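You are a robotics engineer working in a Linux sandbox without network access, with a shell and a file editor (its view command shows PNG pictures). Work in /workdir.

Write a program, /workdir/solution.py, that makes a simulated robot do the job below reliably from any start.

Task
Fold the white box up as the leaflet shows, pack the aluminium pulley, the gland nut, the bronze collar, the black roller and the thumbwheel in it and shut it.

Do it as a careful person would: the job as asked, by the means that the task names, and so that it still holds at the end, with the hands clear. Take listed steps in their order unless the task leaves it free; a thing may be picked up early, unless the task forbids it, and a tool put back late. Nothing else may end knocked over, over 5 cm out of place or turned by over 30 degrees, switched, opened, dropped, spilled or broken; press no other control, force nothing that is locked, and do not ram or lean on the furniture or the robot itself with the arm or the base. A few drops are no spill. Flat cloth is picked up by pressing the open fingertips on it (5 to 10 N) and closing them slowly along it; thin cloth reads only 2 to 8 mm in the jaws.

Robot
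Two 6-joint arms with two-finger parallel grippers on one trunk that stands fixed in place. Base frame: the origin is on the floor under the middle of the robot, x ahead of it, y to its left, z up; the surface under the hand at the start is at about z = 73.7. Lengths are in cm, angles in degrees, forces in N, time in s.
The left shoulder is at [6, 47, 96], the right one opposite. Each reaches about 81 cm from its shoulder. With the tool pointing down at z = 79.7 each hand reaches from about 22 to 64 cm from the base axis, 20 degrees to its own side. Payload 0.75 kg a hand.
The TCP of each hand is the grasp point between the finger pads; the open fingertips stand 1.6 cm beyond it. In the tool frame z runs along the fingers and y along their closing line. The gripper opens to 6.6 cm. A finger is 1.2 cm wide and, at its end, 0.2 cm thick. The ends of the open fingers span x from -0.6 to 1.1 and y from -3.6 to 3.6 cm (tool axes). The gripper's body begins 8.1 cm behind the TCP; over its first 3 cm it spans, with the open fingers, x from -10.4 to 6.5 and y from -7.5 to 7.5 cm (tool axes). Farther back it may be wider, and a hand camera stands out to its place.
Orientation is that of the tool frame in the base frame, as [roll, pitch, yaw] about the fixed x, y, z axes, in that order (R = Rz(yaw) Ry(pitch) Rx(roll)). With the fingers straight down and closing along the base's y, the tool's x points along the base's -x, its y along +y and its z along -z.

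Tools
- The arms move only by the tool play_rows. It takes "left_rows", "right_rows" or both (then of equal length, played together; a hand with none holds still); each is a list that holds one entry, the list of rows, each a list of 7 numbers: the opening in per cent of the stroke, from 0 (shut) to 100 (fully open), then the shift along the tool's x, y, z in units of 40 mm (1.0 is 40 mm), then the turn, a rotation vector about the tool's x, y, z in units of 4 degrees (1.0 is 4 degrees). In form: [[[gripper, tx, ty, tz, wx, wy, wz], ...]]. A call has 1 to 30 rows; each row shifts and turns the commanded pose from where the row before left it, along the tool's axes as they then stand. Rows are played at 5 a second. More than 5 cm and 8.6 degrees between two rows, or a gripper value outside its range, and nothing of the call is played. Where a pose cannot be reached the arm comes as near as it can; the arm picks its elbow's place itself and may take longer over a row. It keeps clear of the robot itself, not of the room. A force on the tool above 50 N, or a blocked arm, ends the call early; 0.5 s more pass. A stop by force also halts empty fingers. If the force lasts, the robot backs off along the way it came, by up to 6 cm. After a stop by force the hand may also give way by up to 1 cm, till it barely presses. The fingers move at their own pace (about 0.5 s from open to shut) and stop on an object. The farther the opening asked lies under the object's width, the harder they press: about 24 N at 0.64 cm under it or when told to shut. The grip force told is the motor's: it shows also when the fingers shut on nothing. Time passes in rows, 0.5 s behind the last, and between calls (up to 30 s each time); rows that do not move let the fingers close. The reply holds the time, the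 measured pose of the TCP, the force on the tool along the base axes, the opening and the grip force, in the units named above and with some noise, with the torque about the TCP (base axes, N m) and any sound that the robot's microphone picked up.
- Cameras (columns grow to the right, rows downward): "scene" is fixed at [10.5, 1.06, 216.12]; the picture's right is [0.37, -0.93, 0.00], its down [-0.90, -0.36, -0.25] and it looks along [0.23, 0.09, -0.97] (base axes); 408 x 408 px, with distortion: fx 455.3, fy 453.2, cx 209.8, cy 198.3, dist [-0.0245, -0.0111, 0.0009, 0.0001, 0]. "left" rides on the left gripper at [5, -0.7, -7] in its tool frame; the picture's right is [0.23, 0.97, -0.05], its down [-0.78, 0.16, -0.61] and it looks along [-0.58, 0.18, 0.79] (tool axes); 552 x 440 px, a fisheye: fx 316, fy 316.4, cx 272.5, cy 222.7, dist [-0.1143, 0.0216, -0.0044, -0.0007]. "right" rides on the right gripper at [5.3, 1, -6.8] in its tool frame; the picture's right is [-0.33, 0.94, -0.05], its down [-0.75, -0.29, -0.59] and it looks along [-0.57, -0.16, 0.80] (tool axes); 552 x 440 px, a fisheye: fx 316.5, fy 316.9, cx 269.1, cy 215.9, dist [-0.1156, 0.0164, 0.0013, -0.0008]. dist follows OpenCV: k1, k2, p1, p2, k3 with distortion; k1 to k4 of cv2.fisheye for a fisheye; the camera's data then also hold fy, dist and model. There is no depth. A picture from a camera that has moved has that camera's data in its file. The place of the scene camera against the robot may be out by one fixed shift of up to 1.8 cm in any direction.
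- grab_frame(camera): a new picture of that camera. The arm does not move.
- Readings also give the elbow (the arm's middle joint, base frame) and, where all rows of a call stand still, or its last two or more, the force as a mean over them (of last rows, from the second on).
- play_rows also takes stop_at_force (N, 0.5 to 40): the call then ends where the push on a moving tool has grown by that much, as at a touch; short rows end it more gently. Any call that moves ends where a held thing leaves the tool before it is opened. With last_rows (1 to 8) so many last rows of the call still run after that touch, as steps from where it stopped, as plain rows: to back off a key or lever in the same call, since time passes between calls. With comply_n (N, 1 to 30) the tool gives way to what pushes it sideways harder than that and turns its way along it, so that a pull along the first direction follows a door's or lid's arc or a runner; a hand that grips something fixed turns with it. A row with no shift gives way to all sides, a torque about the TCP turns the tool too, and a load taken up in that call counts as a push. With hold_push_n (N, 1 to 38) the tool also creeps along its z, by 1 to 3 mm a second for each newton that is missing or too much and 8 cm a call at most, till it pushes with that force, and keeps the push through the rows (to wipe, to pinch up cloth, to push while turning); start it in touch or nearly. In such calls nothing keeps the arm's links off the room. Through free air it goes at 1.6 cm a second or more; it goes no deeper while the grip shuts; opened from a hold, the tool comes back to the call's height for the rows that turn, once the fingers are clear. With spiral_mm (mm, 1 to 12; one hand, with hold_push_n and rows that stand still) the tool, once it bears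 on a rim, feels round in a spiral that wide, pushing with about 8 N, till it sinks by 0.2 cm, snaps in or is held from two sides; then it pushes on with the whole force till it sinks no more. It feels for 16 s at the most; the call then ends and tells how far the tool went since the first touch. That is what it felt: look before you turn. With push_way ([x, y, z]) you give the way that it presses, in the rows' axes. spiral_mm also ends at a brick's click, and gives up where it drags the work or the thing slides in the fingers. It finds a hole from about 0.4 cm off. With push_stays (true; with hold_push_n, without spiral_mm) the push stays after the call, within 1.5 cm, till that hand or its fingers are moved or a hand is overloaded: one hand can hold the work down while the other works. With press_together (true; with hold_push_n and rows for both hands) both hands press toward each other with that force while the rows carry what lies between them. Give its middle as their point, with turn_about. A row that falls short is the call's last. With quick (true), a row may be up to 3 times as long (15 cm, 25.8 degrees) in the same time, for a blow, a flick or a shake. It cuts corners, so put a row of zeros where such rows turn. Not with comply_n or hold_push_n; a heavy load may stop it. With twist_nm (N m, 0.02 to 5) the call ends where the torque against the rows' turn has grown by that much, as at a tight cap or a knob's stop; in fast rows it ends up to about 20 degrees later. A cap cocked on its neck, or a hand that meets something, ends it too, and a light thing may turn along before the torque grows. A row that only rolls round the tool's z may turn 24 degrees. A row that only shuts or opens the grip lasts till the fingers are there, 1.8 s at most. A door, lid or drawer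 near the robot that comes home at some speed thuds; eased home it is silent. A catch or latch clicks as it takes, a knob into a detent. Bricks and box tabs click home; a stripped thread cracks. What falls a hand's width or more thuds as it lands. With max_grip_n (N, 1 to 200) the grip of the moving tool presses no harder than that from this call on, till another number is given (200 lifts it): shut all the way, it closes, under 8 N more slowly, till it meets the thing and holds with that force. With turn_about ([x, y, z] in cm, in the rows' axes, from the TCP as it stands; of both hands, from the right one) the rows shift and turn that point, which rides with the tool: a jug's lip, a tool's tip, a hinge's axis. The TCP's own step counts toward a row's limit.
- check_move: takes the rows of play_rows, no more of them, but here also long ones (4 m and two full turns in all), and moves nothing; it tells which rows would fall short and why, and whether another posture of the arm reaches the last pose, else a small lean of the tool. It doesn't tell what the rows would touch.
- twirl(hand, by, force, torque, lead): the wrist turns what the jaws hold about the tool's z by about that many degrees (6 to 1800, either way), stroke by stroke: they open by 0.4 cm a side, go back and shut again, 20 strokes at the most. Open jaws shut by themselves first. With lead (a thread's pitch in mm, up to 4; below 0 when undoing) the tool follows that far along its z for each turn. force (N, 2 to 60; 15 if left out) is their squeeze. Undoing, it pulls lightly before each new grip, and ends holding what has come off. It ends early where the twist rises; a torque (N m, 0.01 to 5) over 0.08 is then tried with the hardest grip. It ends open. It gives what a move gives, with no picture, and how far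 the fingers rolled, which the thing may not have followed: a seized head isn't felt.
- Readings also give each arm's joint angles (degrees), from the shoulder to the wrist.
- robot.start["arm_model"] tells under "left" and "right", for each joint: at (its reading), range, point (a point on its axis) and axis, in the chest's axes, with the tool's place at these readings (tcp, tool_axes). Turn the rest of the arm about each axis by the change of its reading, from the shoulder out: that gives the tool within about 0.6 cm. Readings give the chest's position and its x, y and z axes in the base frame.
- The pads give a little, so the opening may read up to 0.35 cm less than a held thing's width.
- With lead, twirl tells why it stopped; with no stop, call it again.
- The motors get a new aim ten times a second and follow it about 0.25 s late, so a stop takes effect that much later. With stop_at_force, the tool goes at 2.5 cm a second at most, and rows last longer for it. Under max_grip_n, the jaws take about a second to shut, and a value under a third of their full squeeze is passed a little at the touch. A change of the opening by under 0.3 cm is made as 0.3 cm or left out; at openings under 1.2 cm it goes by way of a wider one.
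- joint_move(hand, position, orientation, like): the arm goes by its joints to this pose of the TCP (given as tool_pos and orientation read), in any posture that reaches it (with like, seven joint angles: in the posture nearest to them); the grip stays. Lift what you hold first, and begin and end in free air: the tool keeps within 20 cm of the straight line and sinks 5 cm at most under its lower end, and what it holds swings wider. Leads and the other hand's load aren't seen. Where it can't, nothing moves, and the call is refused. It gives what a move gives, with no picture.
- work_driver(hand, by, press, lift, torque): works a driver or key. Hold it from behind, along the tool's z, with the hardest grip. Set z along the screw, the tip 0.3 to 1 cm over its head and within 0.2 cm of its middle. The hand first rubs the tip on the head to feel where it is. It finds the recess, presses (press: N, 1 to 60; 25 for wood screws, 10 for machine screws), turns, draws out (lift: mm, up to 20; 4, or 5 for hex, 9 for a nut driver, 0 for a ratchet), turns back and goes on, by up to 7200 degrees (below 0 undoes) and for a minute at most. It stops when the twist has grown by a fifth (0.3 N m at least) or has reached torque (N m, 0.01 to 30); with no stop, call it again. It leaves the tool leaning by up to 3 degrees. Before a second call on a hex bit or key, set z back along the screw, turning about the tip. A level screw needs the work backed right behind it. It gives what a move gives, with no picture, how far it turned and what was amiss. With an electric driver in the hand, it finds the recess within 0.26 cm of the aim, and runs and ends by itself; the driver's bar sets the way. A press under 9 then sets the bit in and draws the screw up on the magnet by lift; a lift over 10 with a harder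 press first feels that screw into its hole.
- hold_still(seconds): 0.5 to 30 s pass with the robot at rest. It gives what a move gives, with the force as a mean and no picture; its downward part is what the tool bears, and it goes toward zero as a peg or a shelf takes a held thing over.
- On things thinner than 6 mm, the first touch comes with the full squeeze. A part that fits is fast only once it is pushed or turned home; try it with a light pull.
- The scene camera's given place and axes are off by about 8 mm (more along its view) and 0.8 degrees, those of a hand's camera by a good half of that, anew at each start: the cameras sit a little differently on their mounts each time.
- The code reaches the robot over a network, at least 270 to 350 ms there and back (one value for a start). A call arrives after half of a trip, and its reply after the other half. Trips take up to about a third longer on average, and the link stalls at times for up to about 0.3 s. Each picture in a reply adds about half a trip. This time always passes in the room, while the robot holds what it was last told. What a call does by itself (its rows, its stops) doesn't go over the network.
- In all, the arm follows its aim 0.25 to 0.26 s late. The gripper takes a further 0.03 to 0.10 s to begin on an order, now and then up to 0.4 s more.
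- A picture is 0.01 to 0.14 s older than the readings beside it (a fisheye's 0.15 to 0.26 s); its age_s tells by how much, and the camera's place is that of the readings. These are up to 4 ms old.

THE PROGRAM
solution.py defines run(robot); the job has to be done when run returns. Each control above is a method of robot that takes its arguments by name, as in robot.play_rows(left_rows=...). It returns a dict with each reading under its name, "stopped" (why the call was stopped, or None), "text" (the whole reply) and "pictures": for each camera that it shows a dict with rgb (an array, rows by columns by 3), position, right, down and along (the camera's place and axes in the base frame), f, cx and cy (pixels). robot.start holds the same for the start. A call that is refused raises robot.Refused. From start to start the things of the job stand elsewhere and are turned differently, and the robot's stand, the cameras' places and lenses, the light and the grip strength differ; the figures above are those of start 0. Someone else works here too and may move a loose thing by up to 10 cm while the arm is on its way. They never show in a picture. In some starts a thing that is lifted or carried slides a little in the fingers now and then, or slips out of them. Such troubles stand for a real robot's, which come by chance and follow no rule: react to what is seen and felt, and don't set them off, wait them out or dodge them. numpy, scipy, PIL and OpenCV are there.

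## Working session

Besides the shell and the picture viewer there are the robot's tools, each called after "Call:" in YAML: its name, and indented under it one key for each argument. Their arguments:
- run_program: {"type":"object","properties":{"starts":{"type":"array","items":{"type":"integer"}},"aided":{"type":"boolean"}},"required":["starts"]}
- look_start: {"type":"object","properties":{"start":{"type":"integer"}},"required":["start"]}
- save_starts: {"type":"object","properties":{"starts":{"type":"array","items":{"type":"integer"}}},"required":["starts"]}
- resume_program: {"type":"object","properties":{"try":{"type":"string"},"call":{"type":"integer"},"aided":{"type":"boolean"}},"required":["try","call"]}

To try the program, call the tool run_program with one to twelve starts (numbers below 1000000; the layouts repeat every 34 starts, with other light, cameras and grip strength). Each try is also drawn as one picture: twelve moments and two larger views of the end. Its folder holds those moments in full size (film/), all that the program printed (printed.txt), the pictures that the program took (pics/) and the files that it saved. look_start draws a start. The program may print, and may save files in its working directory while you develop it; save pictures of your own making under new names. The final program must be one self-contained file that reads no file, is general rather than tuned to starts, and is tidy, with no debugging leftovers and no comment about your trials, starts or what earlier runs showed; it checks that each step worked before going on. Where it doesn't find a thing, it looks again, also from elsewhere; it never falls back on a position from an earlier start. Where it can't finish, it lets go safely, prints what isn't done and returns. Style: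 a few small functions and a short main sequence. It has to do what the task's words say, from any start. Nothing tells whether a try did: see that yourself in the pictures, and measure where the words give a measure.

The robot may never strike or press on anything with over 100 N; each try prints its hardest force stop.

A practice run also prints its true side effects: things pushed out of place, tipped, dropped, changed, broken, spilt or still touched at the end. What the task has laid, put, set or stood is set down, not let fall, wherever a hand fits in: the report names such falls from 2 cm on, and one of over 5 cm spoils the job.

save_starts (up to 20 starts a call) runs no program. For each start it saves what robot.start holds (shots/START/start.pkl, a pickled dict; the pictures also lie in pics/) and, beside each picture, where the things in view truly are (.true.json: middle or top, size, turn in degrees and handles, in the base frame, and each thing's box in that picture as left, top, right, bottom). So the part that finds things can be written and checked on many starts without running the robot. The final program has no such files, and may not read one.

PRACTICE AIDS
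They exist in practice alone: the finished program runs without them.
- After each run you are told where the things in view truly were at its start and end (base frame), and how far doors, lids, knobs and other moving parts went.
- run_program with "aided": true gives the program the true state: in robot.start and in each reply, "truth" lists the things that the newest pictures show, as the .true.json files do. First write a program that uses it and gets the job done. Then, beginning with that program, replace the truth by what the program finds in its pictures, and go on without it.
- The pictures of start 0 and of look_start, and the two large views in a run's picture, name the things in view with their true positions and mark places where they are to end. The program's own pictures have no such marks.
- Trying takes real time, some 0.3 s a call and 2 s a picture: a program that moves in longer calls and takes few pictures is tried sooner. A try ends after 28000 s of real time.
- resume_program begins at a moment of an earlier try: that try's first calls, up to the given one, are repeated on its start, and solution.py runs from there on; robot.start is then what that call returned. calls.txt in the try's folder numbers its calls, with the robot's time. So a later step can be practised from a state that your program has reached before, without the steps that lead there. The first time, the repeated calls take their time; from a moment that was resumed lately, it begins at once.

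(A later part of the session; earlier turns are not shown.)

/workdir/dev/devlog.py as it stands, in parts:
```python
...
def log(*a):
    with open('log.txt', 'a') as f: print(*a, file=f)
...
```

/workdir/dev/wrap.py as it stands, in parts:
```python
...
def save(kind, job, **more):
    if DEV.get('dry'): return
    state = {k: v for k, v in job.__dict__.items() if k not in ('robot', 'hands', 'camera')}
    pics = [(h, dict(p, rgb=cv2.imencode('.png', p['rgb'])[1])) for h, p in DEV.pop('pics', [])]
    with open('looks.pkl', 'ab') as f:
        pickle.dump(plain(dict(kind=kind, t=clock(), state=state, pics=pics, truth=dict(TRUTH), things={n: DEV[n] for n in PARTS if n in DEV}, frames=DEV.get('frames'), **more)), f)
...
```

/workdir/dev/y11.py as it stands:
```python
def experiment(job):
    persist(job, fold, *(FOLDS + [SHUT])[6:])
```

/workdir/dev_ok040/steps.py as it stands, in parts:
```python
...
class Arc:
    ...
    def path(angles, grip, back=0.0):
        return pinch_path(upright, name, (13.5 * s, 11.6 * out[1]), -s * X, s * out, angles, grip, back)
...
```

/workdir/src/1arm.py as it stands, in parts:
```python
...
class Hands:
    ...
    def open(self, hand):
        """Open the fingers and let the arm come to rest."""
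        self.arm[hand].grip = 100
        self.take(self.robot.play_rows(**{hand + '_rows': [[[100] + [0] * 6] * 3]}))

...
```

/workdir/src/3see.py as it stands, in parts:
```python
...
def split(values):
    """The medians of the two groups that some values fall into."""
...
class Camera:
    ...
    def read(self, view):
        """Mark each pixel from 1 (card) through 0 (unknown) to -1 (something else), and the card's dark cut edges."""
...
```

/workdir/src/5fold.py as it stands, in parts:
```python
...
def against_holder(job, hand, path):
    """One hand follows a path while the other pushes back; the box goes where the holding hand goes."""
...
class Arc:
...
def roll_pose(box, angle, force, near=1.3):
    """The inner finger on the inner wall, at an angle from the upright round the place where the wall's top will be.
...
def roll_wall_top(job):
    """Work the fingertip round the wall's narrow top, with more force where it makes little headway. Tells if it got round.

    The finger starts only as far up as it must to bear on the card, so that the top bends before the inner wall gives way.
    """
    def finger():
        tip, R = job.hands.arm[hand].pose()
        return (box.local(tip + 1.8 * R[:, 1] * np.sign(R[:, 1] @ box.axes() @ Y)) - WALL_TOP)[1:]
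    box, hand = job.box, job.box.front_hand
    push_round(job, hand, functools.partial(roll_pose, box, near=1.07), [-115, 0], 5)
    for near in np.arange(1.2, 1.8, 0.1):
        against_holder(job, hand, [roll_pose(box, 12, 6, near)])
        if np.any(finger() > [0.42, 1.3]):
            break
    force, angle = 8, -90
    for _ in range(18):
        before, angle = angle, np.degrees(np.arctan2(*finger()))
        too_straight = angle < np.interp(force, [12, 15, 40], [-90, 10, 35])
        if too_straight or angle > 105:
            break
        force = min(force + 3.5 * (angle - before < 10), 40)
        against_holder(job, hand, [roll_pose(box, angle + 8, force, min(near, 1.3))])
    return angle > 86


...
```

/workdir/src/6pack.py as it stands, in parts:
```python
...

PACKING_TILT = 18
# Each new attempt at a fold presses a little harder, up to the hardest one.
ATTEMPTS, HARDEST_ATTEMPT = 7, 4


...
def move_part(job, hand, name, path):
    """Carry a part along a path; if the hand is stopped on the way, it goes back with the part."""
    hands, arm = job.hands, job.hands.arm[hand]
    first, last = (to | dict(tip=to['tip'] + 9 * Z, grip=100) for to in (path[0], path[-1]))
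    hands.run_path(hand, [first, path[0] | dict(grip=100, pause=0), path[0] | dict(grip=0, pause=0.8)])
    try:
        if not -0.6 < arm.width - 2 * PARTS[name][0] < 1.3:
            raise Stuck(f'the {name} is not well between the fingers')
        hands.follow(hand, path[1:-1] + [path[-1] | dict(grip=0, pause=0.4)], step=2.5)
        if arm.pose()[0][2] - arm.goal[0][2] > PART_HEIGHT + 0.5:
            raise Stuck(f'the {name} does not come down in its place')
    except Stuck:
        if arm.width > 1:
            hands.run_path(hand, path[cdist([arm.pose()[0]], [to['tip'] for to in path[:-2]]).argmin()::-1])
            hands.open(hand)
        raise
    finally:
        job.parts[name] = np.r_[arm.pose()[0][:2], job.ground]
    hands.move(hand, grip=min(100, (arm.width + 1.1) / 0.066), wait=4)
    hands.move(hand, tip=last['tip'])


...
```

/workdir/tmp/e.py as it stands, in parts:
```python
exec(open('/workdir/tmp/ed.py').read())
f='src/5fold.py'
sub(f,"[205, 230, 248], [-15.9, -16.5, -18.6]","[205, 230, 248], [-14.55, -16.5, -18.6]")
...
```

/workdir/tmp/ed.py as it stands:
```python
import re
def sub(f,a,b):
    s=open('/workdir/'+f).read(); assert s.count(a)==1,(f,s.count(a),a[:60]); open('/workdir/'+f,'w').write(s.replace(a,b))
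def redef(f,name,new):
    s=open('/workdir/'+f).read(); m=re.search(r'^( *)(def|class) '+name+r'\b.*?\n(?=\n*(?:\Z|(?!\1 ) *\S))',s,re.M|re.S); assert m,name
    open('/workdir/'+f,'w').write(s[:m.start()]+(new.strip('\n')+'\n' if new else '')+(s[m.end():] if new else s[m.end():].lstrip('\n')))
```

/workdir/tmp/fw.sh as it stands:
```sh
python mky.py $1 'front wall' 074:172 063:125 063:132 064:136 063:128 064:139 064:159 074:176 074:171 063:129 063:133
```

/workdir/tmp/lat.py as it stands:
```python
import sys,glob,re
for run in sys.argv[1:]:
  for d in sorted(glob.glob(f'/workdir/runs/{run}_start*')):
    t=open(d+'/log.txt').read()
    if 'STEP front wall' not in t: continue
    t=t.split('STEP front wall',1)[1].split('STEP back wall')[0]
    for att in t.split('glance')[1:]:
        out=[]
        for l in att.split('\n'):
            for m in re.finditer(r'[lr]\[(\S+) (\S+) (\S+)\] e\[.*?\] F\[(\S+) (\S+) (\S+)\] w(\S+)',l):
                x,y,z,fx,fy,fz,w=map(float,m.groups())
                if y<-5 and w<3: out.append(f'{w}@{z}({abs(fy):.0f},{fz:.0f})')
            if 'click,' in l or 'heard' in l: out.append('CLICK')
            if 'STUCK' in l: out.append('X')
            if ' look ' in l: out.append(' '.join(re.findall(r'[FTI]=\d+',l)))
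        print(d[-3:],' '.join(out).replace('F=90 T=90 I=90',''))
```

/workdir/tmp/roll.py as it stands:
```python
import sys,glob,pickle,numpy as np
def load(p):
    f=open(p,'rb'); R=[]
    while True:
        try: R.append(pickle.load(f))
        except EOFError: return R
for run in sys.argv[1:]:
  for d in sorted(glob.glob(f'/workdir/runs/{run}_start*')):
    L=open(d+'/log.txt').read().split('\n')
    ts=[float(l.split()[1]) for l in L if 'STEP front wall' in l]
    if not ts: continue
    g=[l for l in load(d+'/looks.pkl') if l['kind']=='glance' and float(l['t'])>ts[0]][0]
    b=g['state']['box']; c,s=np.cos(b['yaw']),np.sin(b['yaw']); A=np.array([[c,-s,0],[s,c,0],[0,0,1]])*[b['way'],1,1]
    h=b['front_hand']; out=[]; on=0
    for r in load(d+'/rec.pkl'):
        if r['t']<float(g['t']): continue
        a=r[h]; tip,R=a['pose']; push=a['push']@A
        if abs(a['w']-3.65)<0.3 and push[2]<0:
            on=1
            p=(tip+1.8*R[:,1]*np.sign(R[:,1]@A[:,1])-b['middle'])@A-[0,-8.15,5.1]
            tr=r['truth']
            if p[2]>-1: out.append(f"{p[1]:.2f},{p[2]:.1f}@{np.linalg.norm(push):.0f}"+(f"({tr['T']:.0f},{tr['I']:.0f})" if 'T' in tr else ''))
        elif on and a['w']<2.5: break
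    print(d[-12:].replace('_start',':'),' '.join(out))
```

```bash
cd /workdir && sed -n '240,330p' src/3see.py; awk '$2>1080 && $2<1152' runs/073_start171/calls.txt | head -70; cat runs/073_start171/printed.txt
```

```text
def find_table(views, box):
    r, g, b = mosaic(views, level(box.middle[2]), lambda colours: colours + 1).transpose(2, 0, 1) - 1
    wood = (np.abs(r - g) < 0.12) & (np.abs(g - b) < 0.2) & (g > -0.6) & (GRID[..., 0] < 85)
    return Area(GRID[cv2.morphologyEx(wood.astype(np.uint8), cv2.MORPH_OPEN, disc(8)) > 0])


# For each part: the radii of its top face's rim and of its hole, its colour against the wood, and its seat in the box.
PARTS = {
    'aluminium pulley': (2.52, 0.5, (0, 0.2, 0.45), (-4.3, -3.5)),
    'gland nut': (1.75, 0.82, (0, 0, -0.3), (-4.8, 4.3)),
    'bronze collar': (1.35, 0.9, (0, -0.25, -0.35), (4.9, 4.3)),
    'black roller': (2.07, 0.37, (-0.8, -0.6, -0.3), (4.6, -3.7)),
    'thumbwheel': (1.77, 0.35, (0, -1, -0.9), (0.3, 0.7)),
}
PART_HEIGHT = 1.8


def with_edges(colours):
    """Colours followed by their edges, which are vectors at twice the edge's direction."""
    dy, dx = np.gradient(colours, axis=(0, 1))
    edges = np.sum((dx + 1j * dy) ** 2, axis=2)
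    edges /= cv2.dilate(np.abs(edges), disc(1)) + 0.005
    return np.dstack([colours, edges.real, edges.imag])


def find_parts(views, middle, span, least):
    """Where the parts' rims, holes, flat faces and colours show within a span round a point of the ground."""
    x, y = np.meshgrid(*[np.arange(-s - 3, s + 3, 0.15) for s in span])
    points = middle + level(PART_HEIGHT, np.dstack([x, y]))
    picture, offsets = mosaic(views, points, with_edges), np.add.outer(*np.outer([1j, 1], np.arange(-20, 21) * 0.15)) + 1e-9

    def ring(radius):
        weight = np.exp(-((np.abs(offsets) - radius) / 0.12) ** 2)
        return weight / weight.sum()

    def roundness(radius):
        kernel = ring(radius) * offsets / offsets.conj()
        return np.maximum(cv2.filter2D(picture[..., 3], -1, kernel.real) + cv2.filter2D(picture[..., 4], -1, kernel.imag), 0)

    def score(outer, hole, colour, _):
        off = cv2.filter2D(picture[..., :3], -1, ring((outer + hole) / 2)) - colour
        unlike = 2 * off.var(axis=2) + 0.3 * off.mean(axis=2) ** 2 + 2 * (off[..., 0] - off[..., 1]) ** 2
        stepped = roundness((outer + hole) / 2) if outer - hole > 0.6 else 0
        return np.cbrt(roundness(outer) ** 2 * roundness(hole)) / (1 + unlike + 10 * stepped ** 2)
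    scores, found = np.array([score(*part) for part in PARTS.values()]), {}
    DEV['scores'] = scores.copy(), points, roundness  # dev
    while scores.max() > least:
        k, i, j = np.unravel_index(scores.argmax(), scores.shape)
        found[list(PARTS)[k]] = points[i, j] - PART_HEIGHT * Z
        scores[k] = scores[:, np.hypot(x - x[i, j], y - y[i, j]) < 3] = 0
    return found


def track(views, leaflet, box, loose=(), doubtful=()):
    """The box moved, and its loose panels turned, till its silhouettes cover the most card and the least else."""
    cards = [view.card * (1 - leaflet.mask(view)) for view in views]
    names = list(dict.fromkeys([*doubtful, *loose]))
    place, angles = box.place(), np.array([box.fold[name] for name in names])

    def posed(x):
        return box.moved(place + x[:3] * [1, 1, 0.06], zip(names, angles + 8 * x[3:]))

    @functools.cache
    def score(*x):
        trial = posed(np.array(x))
        faces, cuts = list(trial.faces()), trial.cuts()
        return sum(card[view.silhouette(faces) > 0].sum() + 25 * sample(view.cut, view.pixels(cuts[None])).sum()
                   for view, card in zip(views, cards)) - 10 * np.abs(x).sum()

    def best(x, way, steps):
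        return max((x + step * way for step in [0, *steps]), key=lambda x: score(*x))
    ways = list(np.eye(3 + len(names)))
    ways += [ways[3 + names.index(PANELS[name][0])] - 1.25 * way for name, way in zip(names, ways[3:]) if PANELS[name][0] in names]
    x = 0 * ways[0]
    for step in [2] * 3 + [1, 1, 0.5, 0.5, 0.25, 0.25, 0.25, 0.125, 0.125, 0.0625, 0.0625]:
        for i, way in enumerate(ways):
            if step == 2 and 3 <= i < 3 + len(doubtful):
                x = best(x, way, (np.arange(-48, 113, 4) - angles[i - 3]) / 8 - x[i])
            x = best(x, way, [-step, step] if step < 2 else [-4, -2, 2, 4])
    return posed(x), score(*x)
498 1080.3 s play_rows
499 1082.2 s play_rows
500 1083.9 s play_rows
501 1085.0 s play_rows
502 1087.4 s joint_move
503 1089.5 s joint_move
504 1091.0 s play_rows
505 1091.4 s grab_frame
506 1093.7 s joint_move
507 1096.0 s joint_move
508 1097.7 s play_rows
509 1098.1 s grab_frame
510 1100.6 s joint_move
511 1103.0 s joint_move
512 1104.6 s play_rows
513 1104.9 s grab_frame
514 1106.8 s joint_move
515 1108.8 s play_rows
516 1110.9 s play_rows
517 1117.8 s play_rows
518 1119.7 s play_rows
519 1121.0 s joint_move
520 1123.0 s joint_move
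521 1125.1 s joint_move
522 1126.6 s play_rows
523 1127.0 s grab_frame
524 1129.3 s joint_move
525 1131.6 s joint_move
526 1133.1 s play_rows
527 1133.5 s grab_frame
528 1136.0 s joint_move
529 1138.4 s joint_move
530 1139.9 s play_rows
531 1140.4 s grab_frame
532 1142.8 s joint_move
533 1144.3 s play_rows
534 1144.6 s grab_frame
535 1146.3 s joint_move
536 1147.8 s play_rows
537 1148.1 s grab_frame
538 1150.2 s joint_move
539 1151.7 s play_rows
Stopped because the bronze collar is not to be seen. Not folded, packed or shut: bronze collar, black roller, thumbwheel, lid.
```

```bash
cd /workdir && python - <<'E'
from PIL import Image
import glob
fs=[glob.glob(f'runs/073_start171/pics/{n}_*.png')[0] for n in (513,523,527,531,540,543)]
W=Image.new('RGB',(552*3,880))
for i,f in enumerate(fs): W.paste(Image.open(f),(552*(i%3),440*(i//3)))
W.save('tmp/v.png');print(fs)
E
```

```text
Traceback (most recent call last):
  File "<stdin>", line 3, in <module>
IndexError: list index out of range
```

View /workdir/tmp/v.png

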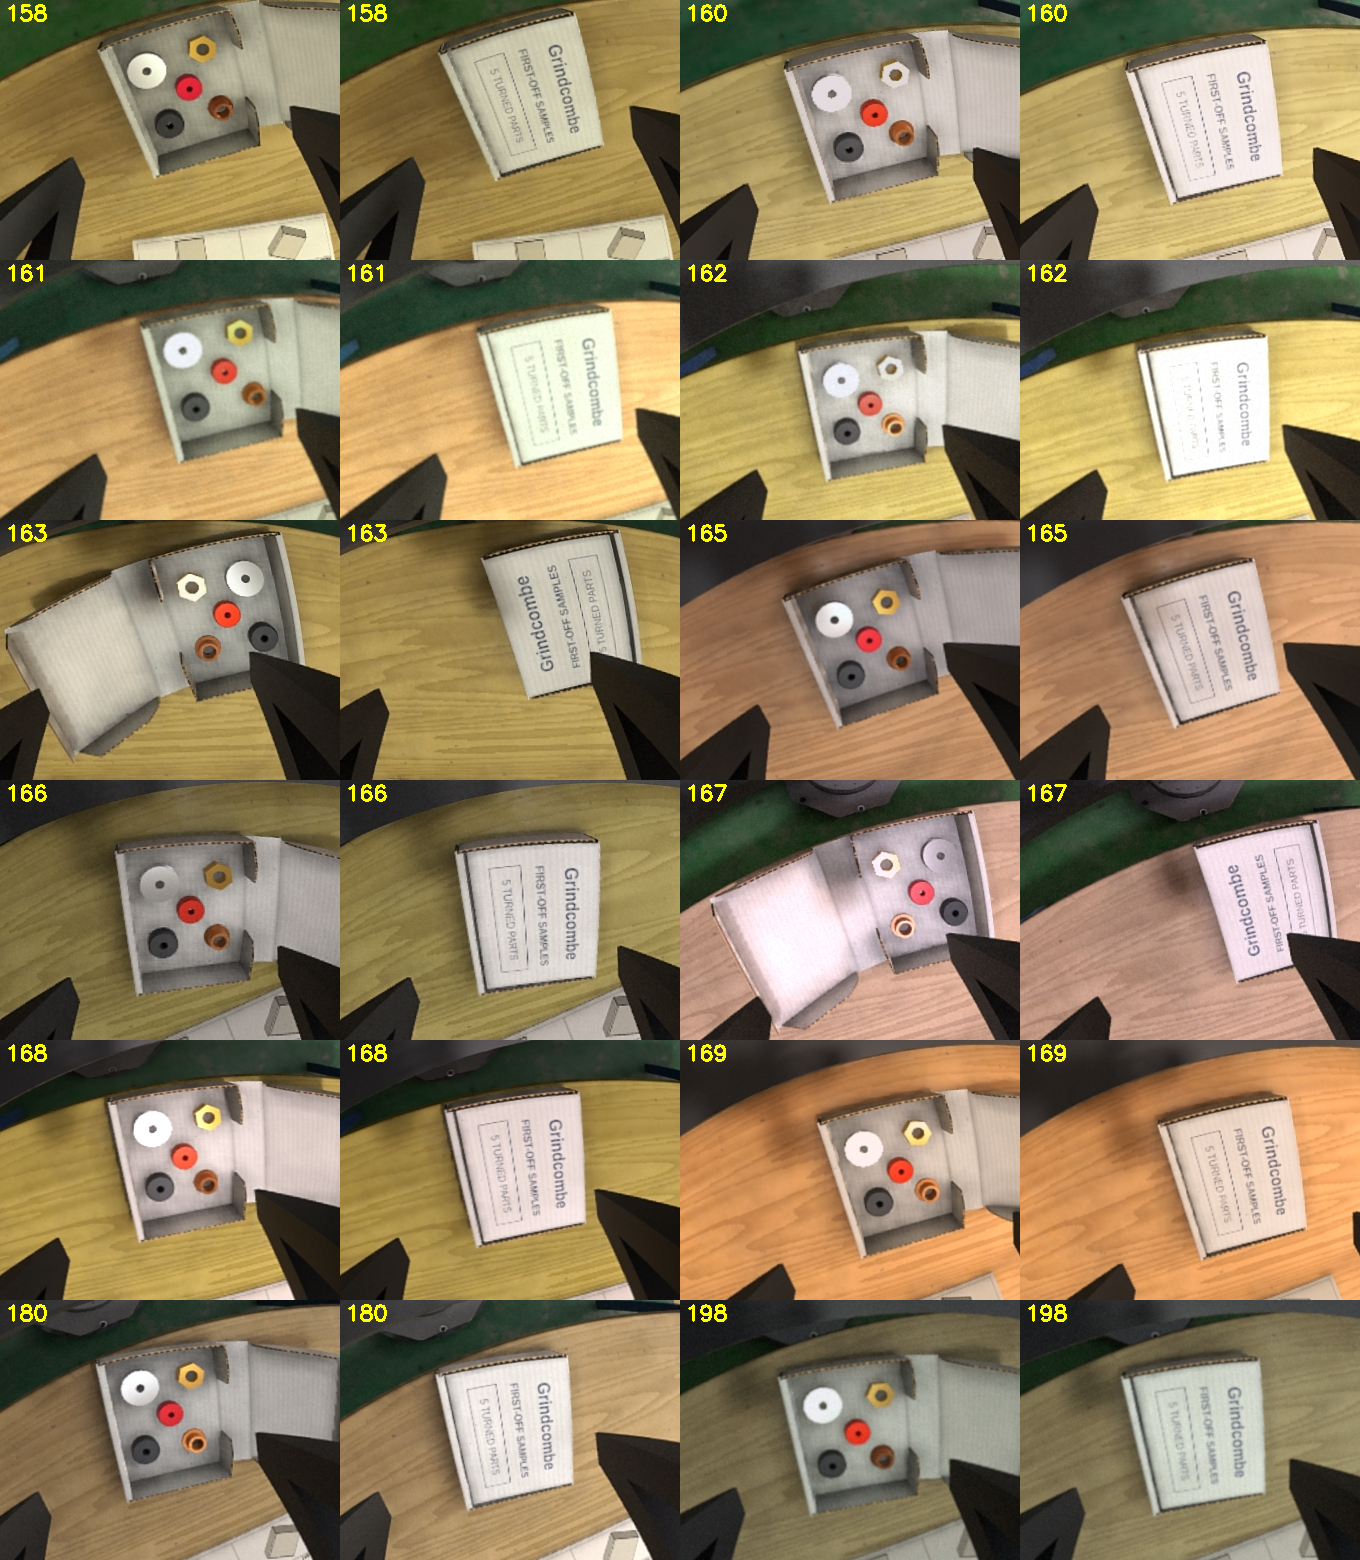

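```bash
cd /workdir && python - <<'E'
from PIL import Image
import glob,os
al=sorted((int(os.path.basename(f).split('_')[0]),f) for f in glob.glob('runs/073_start171/pics/*.png'))
fs=[f for n,f in al if n>=511][:9]
W=Image.new('RGB',(552*3,1320))
for i,f in enumerate(fs): W.paste(Image.open(f),(552*(i%3),440*(i//3)))
W.save('tmp/v.png');print(fs)
E
```

```text
['runs/073_start171/pics/511_left.png', 'runs/073_start171/pics/523_left.png', 'runs/073_start171/pics/527_right.png', 'runs/073_start171/pics/532_right.png', 'runs/073_start171/pics/543_left.png', 'runs/073_start171/pics/547_right.png', 'runs/073_start171/pics/551_right.png', 'runs/073_start171/pics/564_left.png', 'runs/073_start171/pics/568_right.png']
```

View /workdir/tmp/v.png

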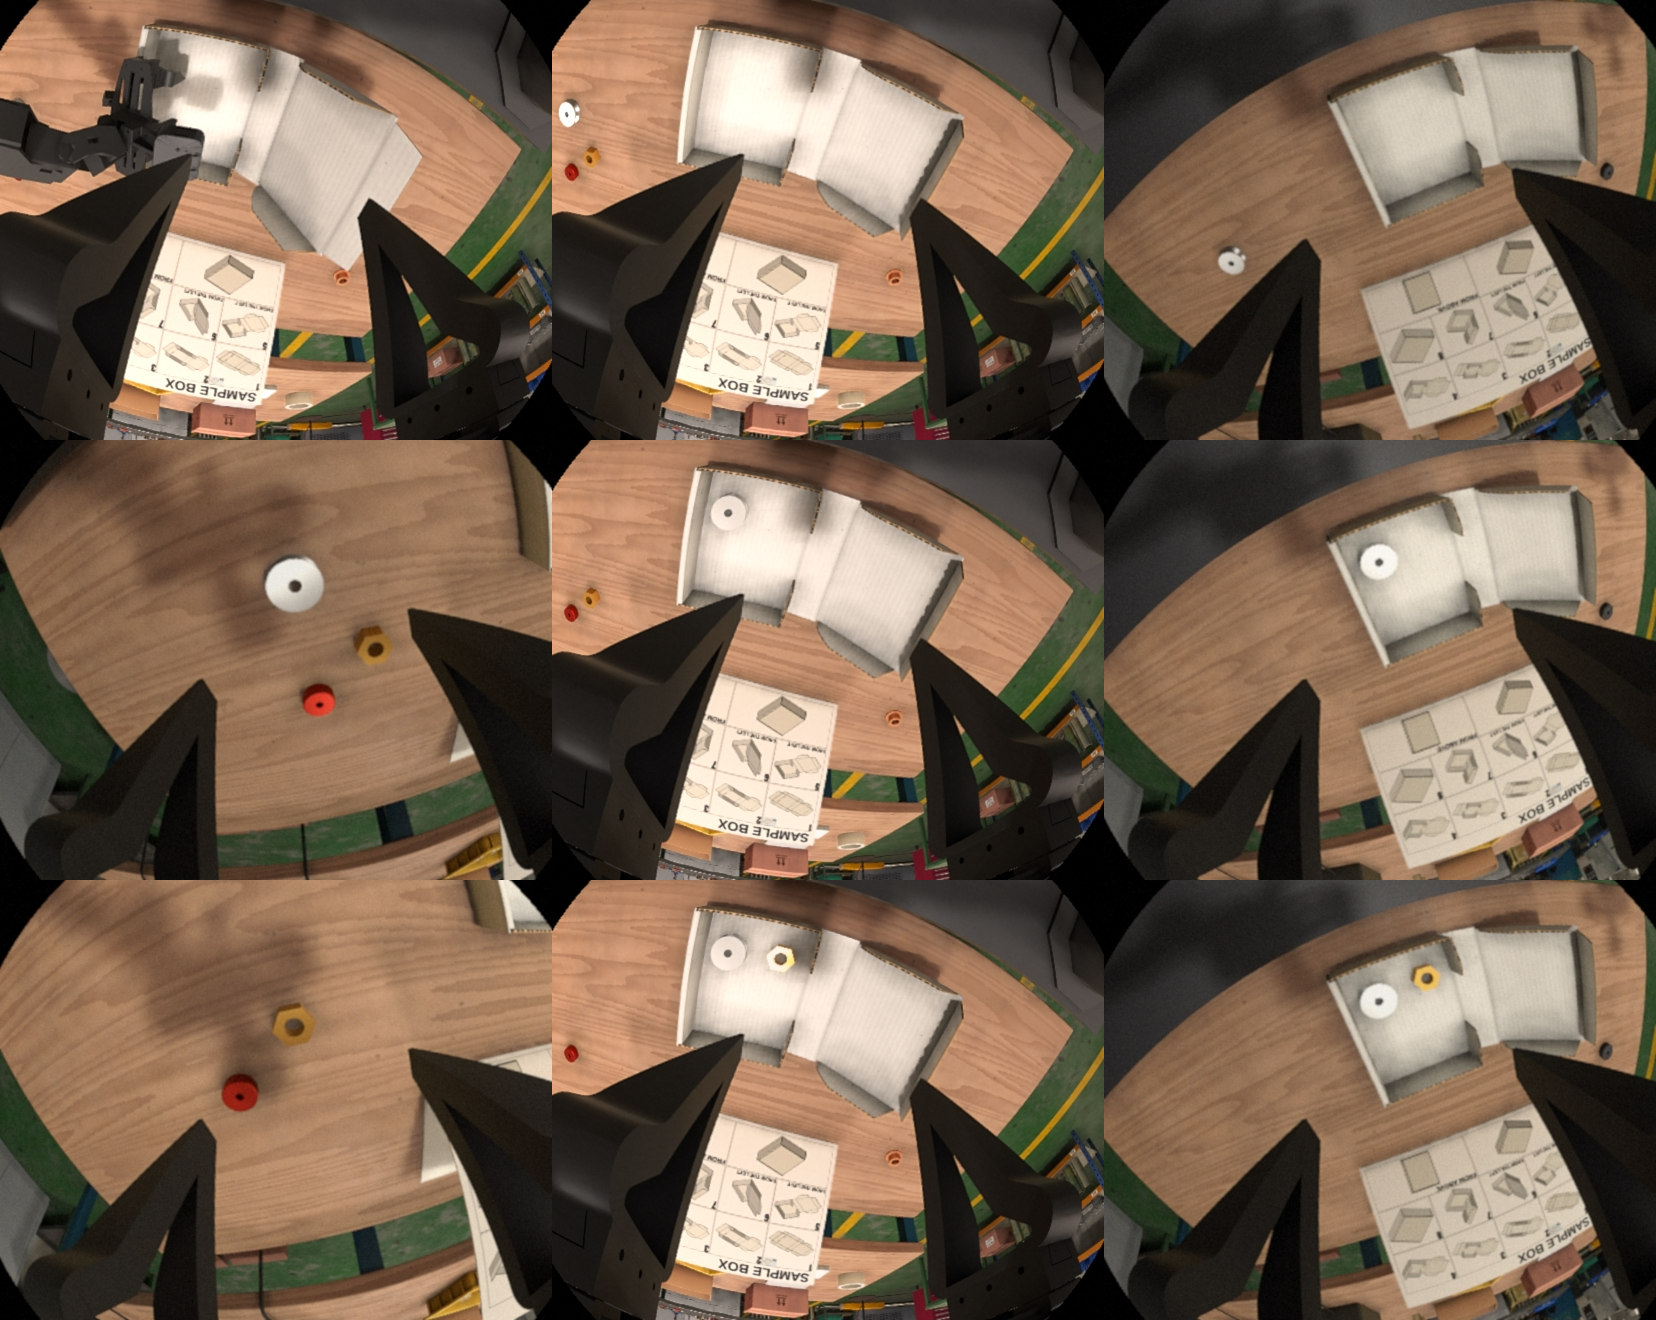

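```bash
cd /workdir && python - <<'E'
from PIL import Image
import glob,os
al=sorted((int(os.path.basename(f).split('_')[0]),f) for f in glob.glob('runs/073_start171/pics/*.png'))
fs=[f for n,f in al if n>568][:4]
W=Image.new('RGB',(552*2,880))
for i,f in enumerate(fs): W.paste(Image.open(f),(552*(i%2),440*(i//2)))
W.save('tmp/v.png');print(fs)
E
```

```text
['runs/073_start171/pics/572_left.png', 'runs/073_start171/pics/582_left.png', 'runs/073_start171/pics/586_right.png', 'runs/073_start171/pics/591_left.png']
```

View /workdir/tmp/v.png

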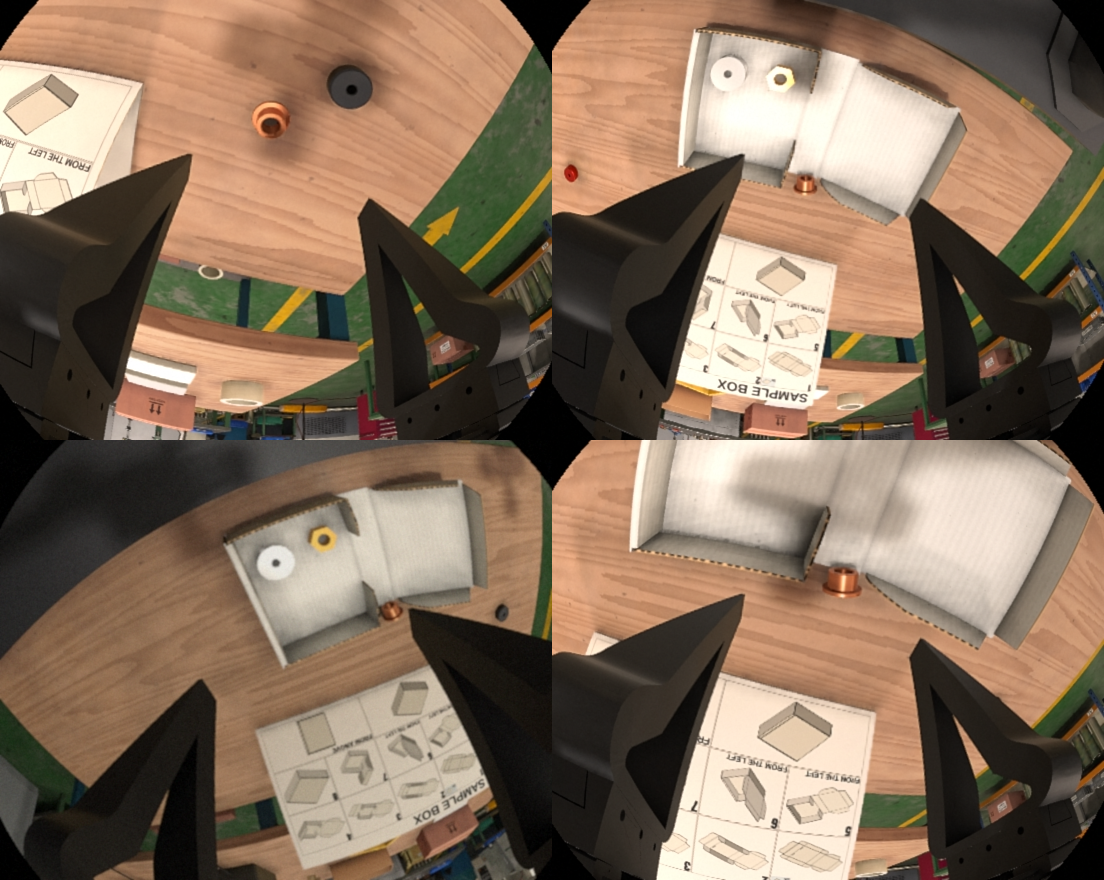

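```bash
cd /workdir && grep -H 'STUCK' runs/0[5-9]*/log.txt | sed 's/log.txt:/ /' | awk '{$1="";print}' | sed 's/[0-9.]\+/N/g' | sort | uniq -c | sort -rn | head -20; grep -H 'STUCK.*\(left the\|holds nothing\|not well\)' runs/06*/log.txt runs/07*/log.txt | cut -c1-170; python - <<'E'
import glob,re
for f in sorted(glob.glob('/workdir/runs/06[3-6]*/log.txt')):
    L=open(f).read().split('\n'); out=[]
    for i,l in enumerate(L):
        if 'move bronze collar' in l:
            for m in L[i+1:i+6]:
                g=re.search(r'e\[(\S+) (\S+) (\S+)\].* w([\d.]+)',m)
                if g and float(g[4])<6: out.append((g[3],g[4])); break
    print(f[14:26],out)
E
```

```text
     48  STUCK the tabs of the inner wall have not clicked home
     10  STUCK stopped in row N (right hand): the held thing left the tool; the commanded pose is now the measured one
      7  STUCK the inner wall does not go over the ears
      5  STUCK the left arm finds no way to [N N N]
      4  STUCK the bronze collar is not to be seen
      4  STUCK test
      4  STUCK stopped in row N (right hand): the force on the tool passed its limit at N N (the readings are from after the stop); the commanded pose is now the measured one
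      3  STUCK the near side has not come up
      3  STUCK the left hand holds nothing
      3  STUCK the front wall has not come up
      3  STUCK test: let go on the way
      3  STUCK stopped in row N (right hand): the arm was blocked (hand on something outside); the commanded pose is now the measured one
      2  STUCK the far side has not come up
      2  STUCK stopped in row N (left hand): the force on the tool passed its limit at N N (the readings are from after the stop); the commanded pose is now the measured one
      2  STUCK injected
      1  STUCK the right hand holds nothing
      1  STUCK the lid does not stay shut
      1  STUCK stopped in row N (left hand): the arm was blocked; the commanded pose is now the measured one
runs/063_start133/log.txt:   STUCK the right hand holds nothing
runs/074_start171/log.txt:   STUCK the left hand holds nothing
runs/078_start136/log.txt:   STUCK stopped in row 12 (right hand): the held thing left the tool; the commanded pose is now the measured one
runs/078_start136/log.txt:   STUCK stopped in row 11 (right hand): the held thing left the tool; the commanded pose is now the measured one
runs/078_start136/log.txt:   STUCK stopped in row 5 (right hand): the held thing left the tool; the commanded pose is now the measured one
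runs/078_start136/log.txt:   STUCK stopped in row 5 (right hand): the held thing left the tool; the commanded pose is now the measured one
runs/079_start172/log.txt:   STUCK stopped in row 5 (right hand): the held thing left the tool; the commanded pose is now the measured one
runs/079_start172/log.txt:   STUCK stopped in row 6 (right hand): the held thing left the tool; the commanded pose is now the measured one
runs/079_start172/log.txt:   STUCK stopped in row 6 (right hand): the held thing left the tool; the commanded pose is now the measured one
runs/079_start172/log.txt:   STUCK stopped in row 7 (right hand): the held thing left the tool; the commanded pose is now the measured one
runs/079_start172/log.txt:   STUCK stopped in row 7 (right hand): the held thing left the tool; the commanded pose is now the measured one
runs/079_start172/log.txt:   STUCK stopped in row 7 (right hand): the held thing left the tool; the commanded pose is now the measured one
063_start124 [('-0.01', '3.3'), ('7.79', '2.7')]
063_start125 [('0.03', '3.6')]
063_start126 [('8.01', '3.6')]
063_start127 [('-0.00', '3.3'), ('0.04', '3.6')]
063_start128 [('0.05', '2.7')]
063_start129 [('-0.03', '3.6')]
063_start130 []
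063_start131 [('7.96', '2.6')]
063_start132 [('7.73', '3.7')]
063_start133 [('-0.14', '3.6'), ('12.17', '3.6')]
063_start134 [('0.03', '3.3'), ('8.00', '3.6')]
063_start135 [('7.93', '2.6')]
064_start136 [('0.14', '2.6')]
064_start137 [('0.11', '3.6')]
064_start138 [('-0.07', '3.7')]
064_start139 [('0.20', '2.6')]
064_start140 [('-0.03', '3.3'), ('7.95', '2.6')]
064_start141 [('-0.16', '2.7')]
064_start142 [('-0.07', '3.3'), ('7.73', '2.6')]
064_start143 [('0.12', '2.7'), ('10.66', '2.7')]
064_start144 [('-0.04', '3.6')]
064_start145 [('0.13', '2.6'), ('11.48', '2.7')]
064_start159 [('0.04', '2.7')]
064_start164 [('-0.19', '3.3'), ('7.82', '3.6')]
065_start164 []
066_start146 [('-0.02', '3.6')]
066_start147 [('7.80', '2.6')]
066_start148 [('7.93', '2.6')]
066_start149 [('-0.15', '3.6'), ('14.71', '2.6')]
066_start150 [('-0.05', '3.6'), ('-0.13', '3.6')]
066_start151 [('0.15', '3.6'), ('0.27', '2.6')]
066_start152 [('0.13', '2.7'), ('7.94', '2.7')]
066_start153 [('-0.08', '3.6')]
066_start154 [('0.04', '3.3'), ('0.09', '3.6')]
066_start155 [('-0.04', '3.6')]
066_start156 [('1.55', '3.6')]
066_start157 [('-0.03', '3.3'), ('12.17', '3.6')]
```

```bash
cd /workdir && cat tmp/fr.sh; bash tmp/fr.sh 089 090 091 092 2>&1 | cut -c1-260
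```

```text
python tmp/roll.py $@ | sed 's/ [0-9.]*,-0.[0-9]@40[^ ]*//g' | cut -c1-600; python tmp/roll2.py $@ | sed 's/ -*[0-9.]*@[^ ]*//g' | cut -c1-300; python tmp/lat.py $@
089:172 0.24,1.2@4(5,33) 0.45,1.3@5(5,33) 0.62,1.2@6(9,40) 0.74,1.1@9(12,46) 0.78,1.0@13(13,50) 0.84,0.9@16(15,54) 0.85,0.9@19(16,56) 0.86,0.8@23(17,58) 0.95,0.7@27(22,61) 1.05,0.5@32(33,61) 0.86,-0.2@32(72,57) 0.81,-0.2@32(74,54) 0.79,-0.2@36(76,54)
090:136 -0.02,1.2@4(5,21) 0.13,1.2@5(8,24) 0.15,1.2@5(8,24) 0.15,1.2@5(8,24) 0.15,1.3@5(8,24) 0.16,1.4@5(7,24) 0.36,1.3@6(10,28) 0.48,1.3@8(12,32) 0.57,1.2@11(15,36) 0.67,1.1@14(18,39) 0.84,0.9@18(28,39) 0.99,0.7@20(37,39) 1.13,0.4@22(50,39) 1.17,-0.0@22(68,39
091:125 -0.28,0.7@4(4,25) -0.24,0.7@5(5,25) -0.25,0.7@5(5,25) -0.25,0.7@5(5,25) -0.24,0.7@5(5,25) -0.25,0.8@5(5,25) -0.23,0.8@5(5,25) -0.21,0.9@5(5,25) -0.23,0.9@5(5,25) -0.24,0.9@5(5,25) -0.26,0.8@6(5,25) 0.23,1.3@4(6,40) 0.25,1.3@5(7,40) 0.26,1.3@5(7,40) 0.3
092:171 0.14,1.2@4(9,13) 0.15,1.1@5(10,13) 0.16,1.1@5(10,13) 0.15,1.1@5(10,13) 0.20,1.3@5(10,13) 0.46,1.2@6(18,18) 0.60,1.2@7(22,20) 0.71,1.1@9(26,22) 0.83,1.0@13(33,22) 1.09,0.7@16(49,22) 1.21,0.3@18(69,22) 1.13,-0.2@18(96,22) 1.13,-0.3@18(98,23) 1.18,-0.4@22
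089:172 w0.8(70,110) w1.5(75,105) w1.4(81,100) w1.4(82,99) w1.4(83,98)
090:136 w2.2(96,64) w2.1(94,67) w2.1(92,69) w2.0(88,76) w1.9(84,81) w1.8(81,86) w1.6(78,91) w1.5(75,95) w1.4(73,99) w1.2(70,104) w0.8(70,110) w1.6(72,108) w1.6(74,106) w1.6(76,104) w1.4(78,102)
091:125 w1.5(76,94) w0.8(74,106) w1.5(76,104) w1.4(80,100) w1.4(80,100) w1.3(81,100)
092:171 w0.8(70,110) w1.6(74,106) w1.6(80,101) w1.6(80,100) w1.5(80,100)
172 0.8@1.6(16,-8) 1.5@1.5(19,-6) CLICK 1.4@1.3(16,16) 1.4@0.9(8,13) 0.0@9.0(0,-5) 0.0@30.5(2,4) 
136 2.2@1.5(26,-13) 2.0@1.6(36,-13) 1.8@1.6(28,-10) 1.5@1.6(26,-9) 1.2@1.6(18,-6) 0.8@1.5(18,-6) 1.6@1.4(30,-7) 1.6@0.9(14,11) 1.4@0.4(7,7) 0.0@9.0(1,-5) CLICK 0.0@30.1(2,3) 
125 1.5@1.5(16,-9) 0.8@1.4(24,-9) 1.5@1.4(24,-6) 1.4@1.1(14,14) CLICK 1.3@0.7(9,11) 0.0@9.1(2,-6) 0.0@31.0(3,4) 
171 0.8@1.4(14,-6) 1.6@1.4(22,-6) 1.6@1.0(11,7) 1.6@0.8(11,9) CLICK 1.5@0.4(9,7) 0.0@9.0(1,-6) 0.0@29.6(3,4) 
```

```bash
cd /workdir && cat > tmp/e1.py <<'E'
from ed import *
sub('src/5fold.py','''        against_holder(job, hand, [roll_pose(box, 12, 6, near)])
''','''        eased = [roll_pose(box, 0, 2, near)] * 2 if finger()[1] < 1 else []
        against_holder(job, hand, eased + [roll_pose(box, 12, 6, near)])
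''')
sub('src/6pack.py','''    hands, arm = job.hands, job.hands.arm[hand]
    first, last''','''    hands, arm = job.hands, job.hands.arm[hand]
    path = [to | dict(tip=to['tip'] + FLANGE.get(name, 0) * Z) for to in path]
    first, last''')
sub('src/6pack.py','''PACKING_TILT = 18
''','''PACKING_TILT = 18
# A thin flange at a part's foot gives a poor hold, so the fingers stay above it.
FLANGE = {'bronze collar': 0.4}
''')
E
cd tmp && python e1.py && cd .. && bash tmp/fw.sh dev/y11.py
```

```text
(no output)
```

Call:
resume_program:
  try: "063_start125"
  call: 318
  aided: true

```text
start 125: the program ran to its end; ended at 1161 s after 246 calls; force stops 0; side effects: none; picture: runs/093_start125/film.png
truly, at the start (base frame, cm): white box middle [38.5, -10.9, 73.3], turned 44.0 degrees; aluminium pulley middle [53.2, -46.7, 74.1], turned -54.0 degrees; white box inside top [38.4, -10.8, 73.5], turned 44.0 degrees; gland nut middle [22.7, 31.5, 74.1], turned 167.0 degrees; bronze collar middle [46.3, -36.1, 74.2], turned 9.0 degrees; black roller middle [57.1, -34.9, 74.1], turned 37.0 degrees; thumbwheel middle [42.7, 21.6, 74.0], turned -33.0 degrees; white box left front ear middle [36.8, -27.4, 73.3], turned to -0.0 degrees (shut 90.0, open 0.0); white box lid middle [24.0, 4.2, 73.3], turned to -0.0 degrees (shut 90.0, open 0.0); white box left side middle [29.3, -19.7, 73.3], turned to 0.0 degrees (shut 90.0, open 0.0); white box back wall middle [31.1, -3.2, 73.3], turned to -0.0 degrees (shut 90.0, open 0.0); white box right lid wing middle [32.1, 12.5, 73.3], turned to 0.0 degrees (shut 90.0, open 0.0); white box right back ear middle [40.2, 5.6, 73.3], turned to 0.0 degrees (shut 90.0, open 0.0); white box wall top middle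 [48.0, -20.7, 73.3], turned to -0.0 degrees (shut 90.0, open 0.0); white box lid flap middle [17.2, 11.2, 73.3], turned to 0.0 degrees (shut 90.0, open 0.0); white box front wall middle [45.9, -18.6, 73.3], turned to -0.0 degrees (shut 90.0, open 0.0)
truly, at the end (base frame, cm): white box middle [32.9, 1.3, 73.3], turned 11.0 degrees; aluminium pulley middle [53.2, -46.7, 74.1], turned -54.0 degrees; white box inside top [32.9, 1.4, 73.5], turned 11.0 degrees; gland nut middle [43.8, 54.4, 74.1], turned -79.0 degrees; bronze collar middle [46.3, -36.1, 74.2], turned 9.0 degrees; black roller middle [57.1, -34.9, 74.1], turned 37.0 degrees; thumbwheel middle [62.0, 30.7, 74.0], turned -15.0 degrees; white box lid flap middle [27.1, 31.4, 73.3], turned to 0.0 degrees (shut 90.0, open 0.0); white box lid middle [29.0, 21.8, 73.3], turned to -0.0 degrees (shut 90.0, open 0.0); white box right lid wing middle [40.3, 24.4, 73.3], turned to 0.1 degrees (shut 90.0, open 0.0); white box left lid wing middle [17.4, 19.9, 73.3], turned to 0.1 degrees (shut 90.0, open 0.0); white box wall top middle [35.1, -10.1, 77.5], turned to 34.7 degrees (shut 90.0, open 0.0)
truly, parts that move: white box left front ear turns from 90 (shut) to 0 (open) degrees: -0 at the start, -0 to 90.1 on the way, 87.5 at the end; white box lid turns from 90 (shut) to 0 (open) degrees: -0 at the start, -0.1 to -0 on the way, -0 at the end; white box left side turns from 90 (shut) to 0 (open) degrees: 0 at the start, 0 to 90.5 on the way, 90.4 at the end; white box back wall turns from 90 (shut) to 0 (open) degrees: -0 at the start, -0 to 0.3 on the way, 0 at the end; white box right lid wing turns from 90 (shut) to 0 (open) degrees: 0 at the start, 0 to 0.2 on the way, 0.1 at the end; white box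 right back ear turns from 90 (shut) to 0 (open) degrees: 0 at the start, 0 to 85.4 on the way, 84.9 at the end; white box wall top turns from 90 (shut) to 0 (open) degrees: -0 at the start, -0.2 to 62.9 on the way, 34.7 at the end; white box lid flap turns from 90 (shut) to 0 (open) degrees: 0 at the start, 0 to 0 on the way, 0 at the end
('the tabs of the inner wall have not clicked home')
<run_path>.Stuck: the tabs of the inner wall have not clicked home
```

Call:
resume_program:
  try: "064_start159"
  call: 360
  aided: true

```text
start 159: the program ran to its end; ended at 833 s after 52 calls; force stops 0; side effects: none; picture: runs/094_start159/film.png
truly, at the start (base frame, cm): white box middle [38.5, -10.9, 73.3], turned 44.0 degrees; aluminium pulley middle [53.2, -46.7, 74.1], turned -54.0 degrees; white box inside top [38.4, -10.8, 73.5], turned 44.0 degrees; gland nut middle [22.7, 31.5, 74.1], turned 167.0 degrees; bronze collar middle [46.3, -36.1, 74.2], turned 9.0 degrees; black roller middle [57.1, -34.9, 74.1], turned 37.0 degrees; thumbwheel middle [42.7, 21.6, 74.0], turned -33.0 degrees; white box right back ear middle [40.2, 5.6, 73.3], turned to 0.0 degrees (shut 90.0, open 0.0); white box left front ear middle [36.8, -27.4, 73.3], turned to -0.0 degrees (shut 90.0, open 0.0); white box right lid wing middle [32.1, 12.5, 73.3], turned to 0.0 degrees (shut 90.0, open 0.0); white box back wall middle [31.1, -3.2, 73.3], turned to -0.0 degrees (shut 90.0, open 0.0); white box lid middle [24.0, 4.2, 73.3], turned to -0.0 degrees (shut 90.0, open 0.0); white box right side middle [47.7, -2.1, 73.3], turned to 0.0 degrees (shut 90.0, open 0.0); white box inner wall middle [49.9, -22.7, 73.3], turned to -0.0 degrees (shut 90.0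, open 0.0); white box wall top middle [48.0, -20.7, 73.3], turned to -0.0 degrees (shut 90.0, open 0.0); white box front wall middle [45.9, -18.6, 73.3], turned to -0.0 degrees (shut 90.0, open 0.0)
truly, at the end (base frame, cm): white box middle [35.9, -3.3, 73.3], turned 10.0 degrees; aluminium pulley middle [53.2, -46.7, 74.1], turned -54.0 degrees; white box inside top [35.9, -3.2, 73.5], turned 10.0 degrees; gland nut middle [44.2, 54.6, 74.1], turned -79.0 degrees; bronze collar middle [46.3, -36.1, 74.2], turned 9.0 degrees; black roller middle [57.1, -34.9, 74.1], turned 37.0 degrees; thumbwheel middle [62.1, 30.7, 74.0], turned -15.0 degrees; white box lid flap middle [30.6, 26.9, 73.3], turned to 0.0 degrees (shut 90.0, open 0.0); white box lid middle [32.3, 17.3, 73.3], turned to -0.0 degrees (shut 90.0, open 0.0); white box right lid wing middle [43.7, 19.6, 73.3], turned to 0.1 degrees (shut 90.0, open 0.0); white box wall top middle [37.2, -11.1, 78.4], turned to 90.2 degrees (shut 90.0, open 0.0); white box left lid wing middle [20.7, 15.6, 73.3], turned to 0.1 degrees (shut 90.0, open 0.0); white box front wall middle [37.3, -11.4, 75.9], turned to 89.4 degrees (shut 90.0, open 0.0)
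truly, parts that move: white box right back ear turns from 90 (shut) to 0 (open) degrees: 0 at the start, -74.9 to 160.1 on the way, 85 at the end; white box left front ear turns from 90 (shut) to 0 (open) degrees: -0 at the start, -75.8 to 160.5 on the way, 89.6 at the end; white box right lid wing turns from 90 (shut) to 0 (open) degrees: 0 at the start, 0 to 0.1 on the way, 0.1 at the end; white box back wall turns from 90 (shut) to 0 (open) degrees: -0 at the start, -2.1 to 0.2 on the way, 0 at the end; white box lid turns from 90 (shut) to 0 (open) degrees: -0 at the start, -0.1 to 2.1 on the way, -0 at the end; white box right side turns from 90 (shut) to 0 (open) degrees: 0 at the start, 0 to 160.1 on the way, 90 at the end; white box inner wall turns from 90 (shut) to 0 (open) degrees: -0 at the start, -0 to 110.1 on the way, 89 at the end; white box wall top turns from 90 (shut) to 0 (open) degrees: -0 at the start, -0.2 to 97.5 on the way, 90.2 at the end
```

```bash
cd /workdir && bash tmp/fr.sh 093 094 2>&1 | cut -c1-600; grep STUCK runs/09[34]*/log.txt
```

```text
093:125 -0.27,0.7@4(3,27) -0.24,0.7@5(4,27) -0.24,0.7@5(4,27) -0.14,0.9@5(6,27) -0.05,1.1@5(6,27) -0.02,1.1@5(6,28) -0.02,1.1@5(6,28) -0.01,1.1@5(7,28) 0.00,1.1@5(7,29) 0.03,1.1@6(8,30) 0.04,1.1@8(8,31) 0.12,1.2@4(6,40) 0.14,1.2@5(7,40) 0.16,1.2@5(7,41) 0.21,1.2@5(7,41) 0.23,1.3@5(7,41) 0.33,1.4@5(6,41) 0.63,1.3@6(8,49) 0.79,1.1@7(11,56) 0.89,1.0@10(14,65) 0.96,0.7@14(17,74) 0.99,0.4@18(24,82) 1.02,0.1@18(32,90) 0.94,-0.3@18(45,95)
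094:159 0.07,1.2@4(5,19) 0.12,1.2@5(7,19) 0.14,1.2@5(7,20) 0.16,1.3@5(7,20) 0.38,1.3@6(11,26) 0.47,1.2@9(14,29) 0.58,1.1@12(16,33) 0.67,1.0@15(21,35) 0.84,0.8@19(31,36) 1.09,0.4@21(50,36) 0.91,-0.4@22(88,33)
093:125 w0.8(62,118) w1.4(61,119) w1.4(61,119) w1.4(61,118) w1.3(62,117)
094:159 w0.8(70,110) w1.6(75,105) w1.5(81,99) w1.6(81,99) w1.5(81,99)
125 1.4@1.0(24,-9) 1.3@0.8(5,11) 0.0@9.0(0,-6) X F=44 T=92 I=86
125 2.8@1.4(7,6) 0.8@1.3(15,-7) 1.5@1.3(12,-4) 1.5@0.9(8,14) 1.4@0.6(3,12) 0.0@9.0(1,-6) X F=44 T=104 I=75
125 2.8@1.3(4,7) 0.8@1.2(15,-5) 1.4@1.3(20,-5) 1.4@0.9(5,13) 1.4@0.5(3,12) 0.0@9.0(1,-7) X F=44 T=98 I=82
125 2.8@1.0(7,4) 0.8@0.9(18,-4) 1.4@0.9(22,-10) 1.3@0.6(4,13) 0.0@9.0(0,-7) X F=44 T=100 I=78
125 2.8@1.3(6,6) 0.8@1.1(15,-7) 1.4@1.1(22,-5) 1.3@0.5(7,11) 0.0@9.0(1,-6) X F=48 T=99 I=77
125 2.8@1.2(8,5) 0.8@0.9(18,-10) 1.4@0.9(23,-8) 1.3@0.6(2,11) 0.0@9.1(1,-6) X F=45 T=102 I=76
125 2.6@1.3(6,9) 0.8@1.1(19,-10) 1.4@1.1(20,-8) 1.3@0.7(3,12) 0.0@9.1(0,-6) X
159 0.8@1.4(19,-9) 1.6@1.3(23,-6) 1.5@1.0(16,8) CLICK 1.6@0.7(10,9) 1.5@0.4(8,8) 0.0@9.1(2,-6) 0.0@30.5(3,4) 
runs/093_start125/log.txt:   STUCK the tabs of the inner wall have not clicked home
runs/093_start125/log.txt:   STUCK the tabs of the inner wall have not clicked home
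runs/093_start125/log.txt:   STUCK the tabs of the inner wall have not clicked home
runs/093_start125/log.txt:   STUCK the tabs of the inner wall have not clicked home
runs/093_start125/log.txt:   STUCK the tabs of the inner wall have not clicked home
runs/093_start125/log.txt:   STUCK the tabs of the inner wall have not clicked home
runs/093_start125/log.txt:   STUCK the tabs of the inner wall have not clicked home
```

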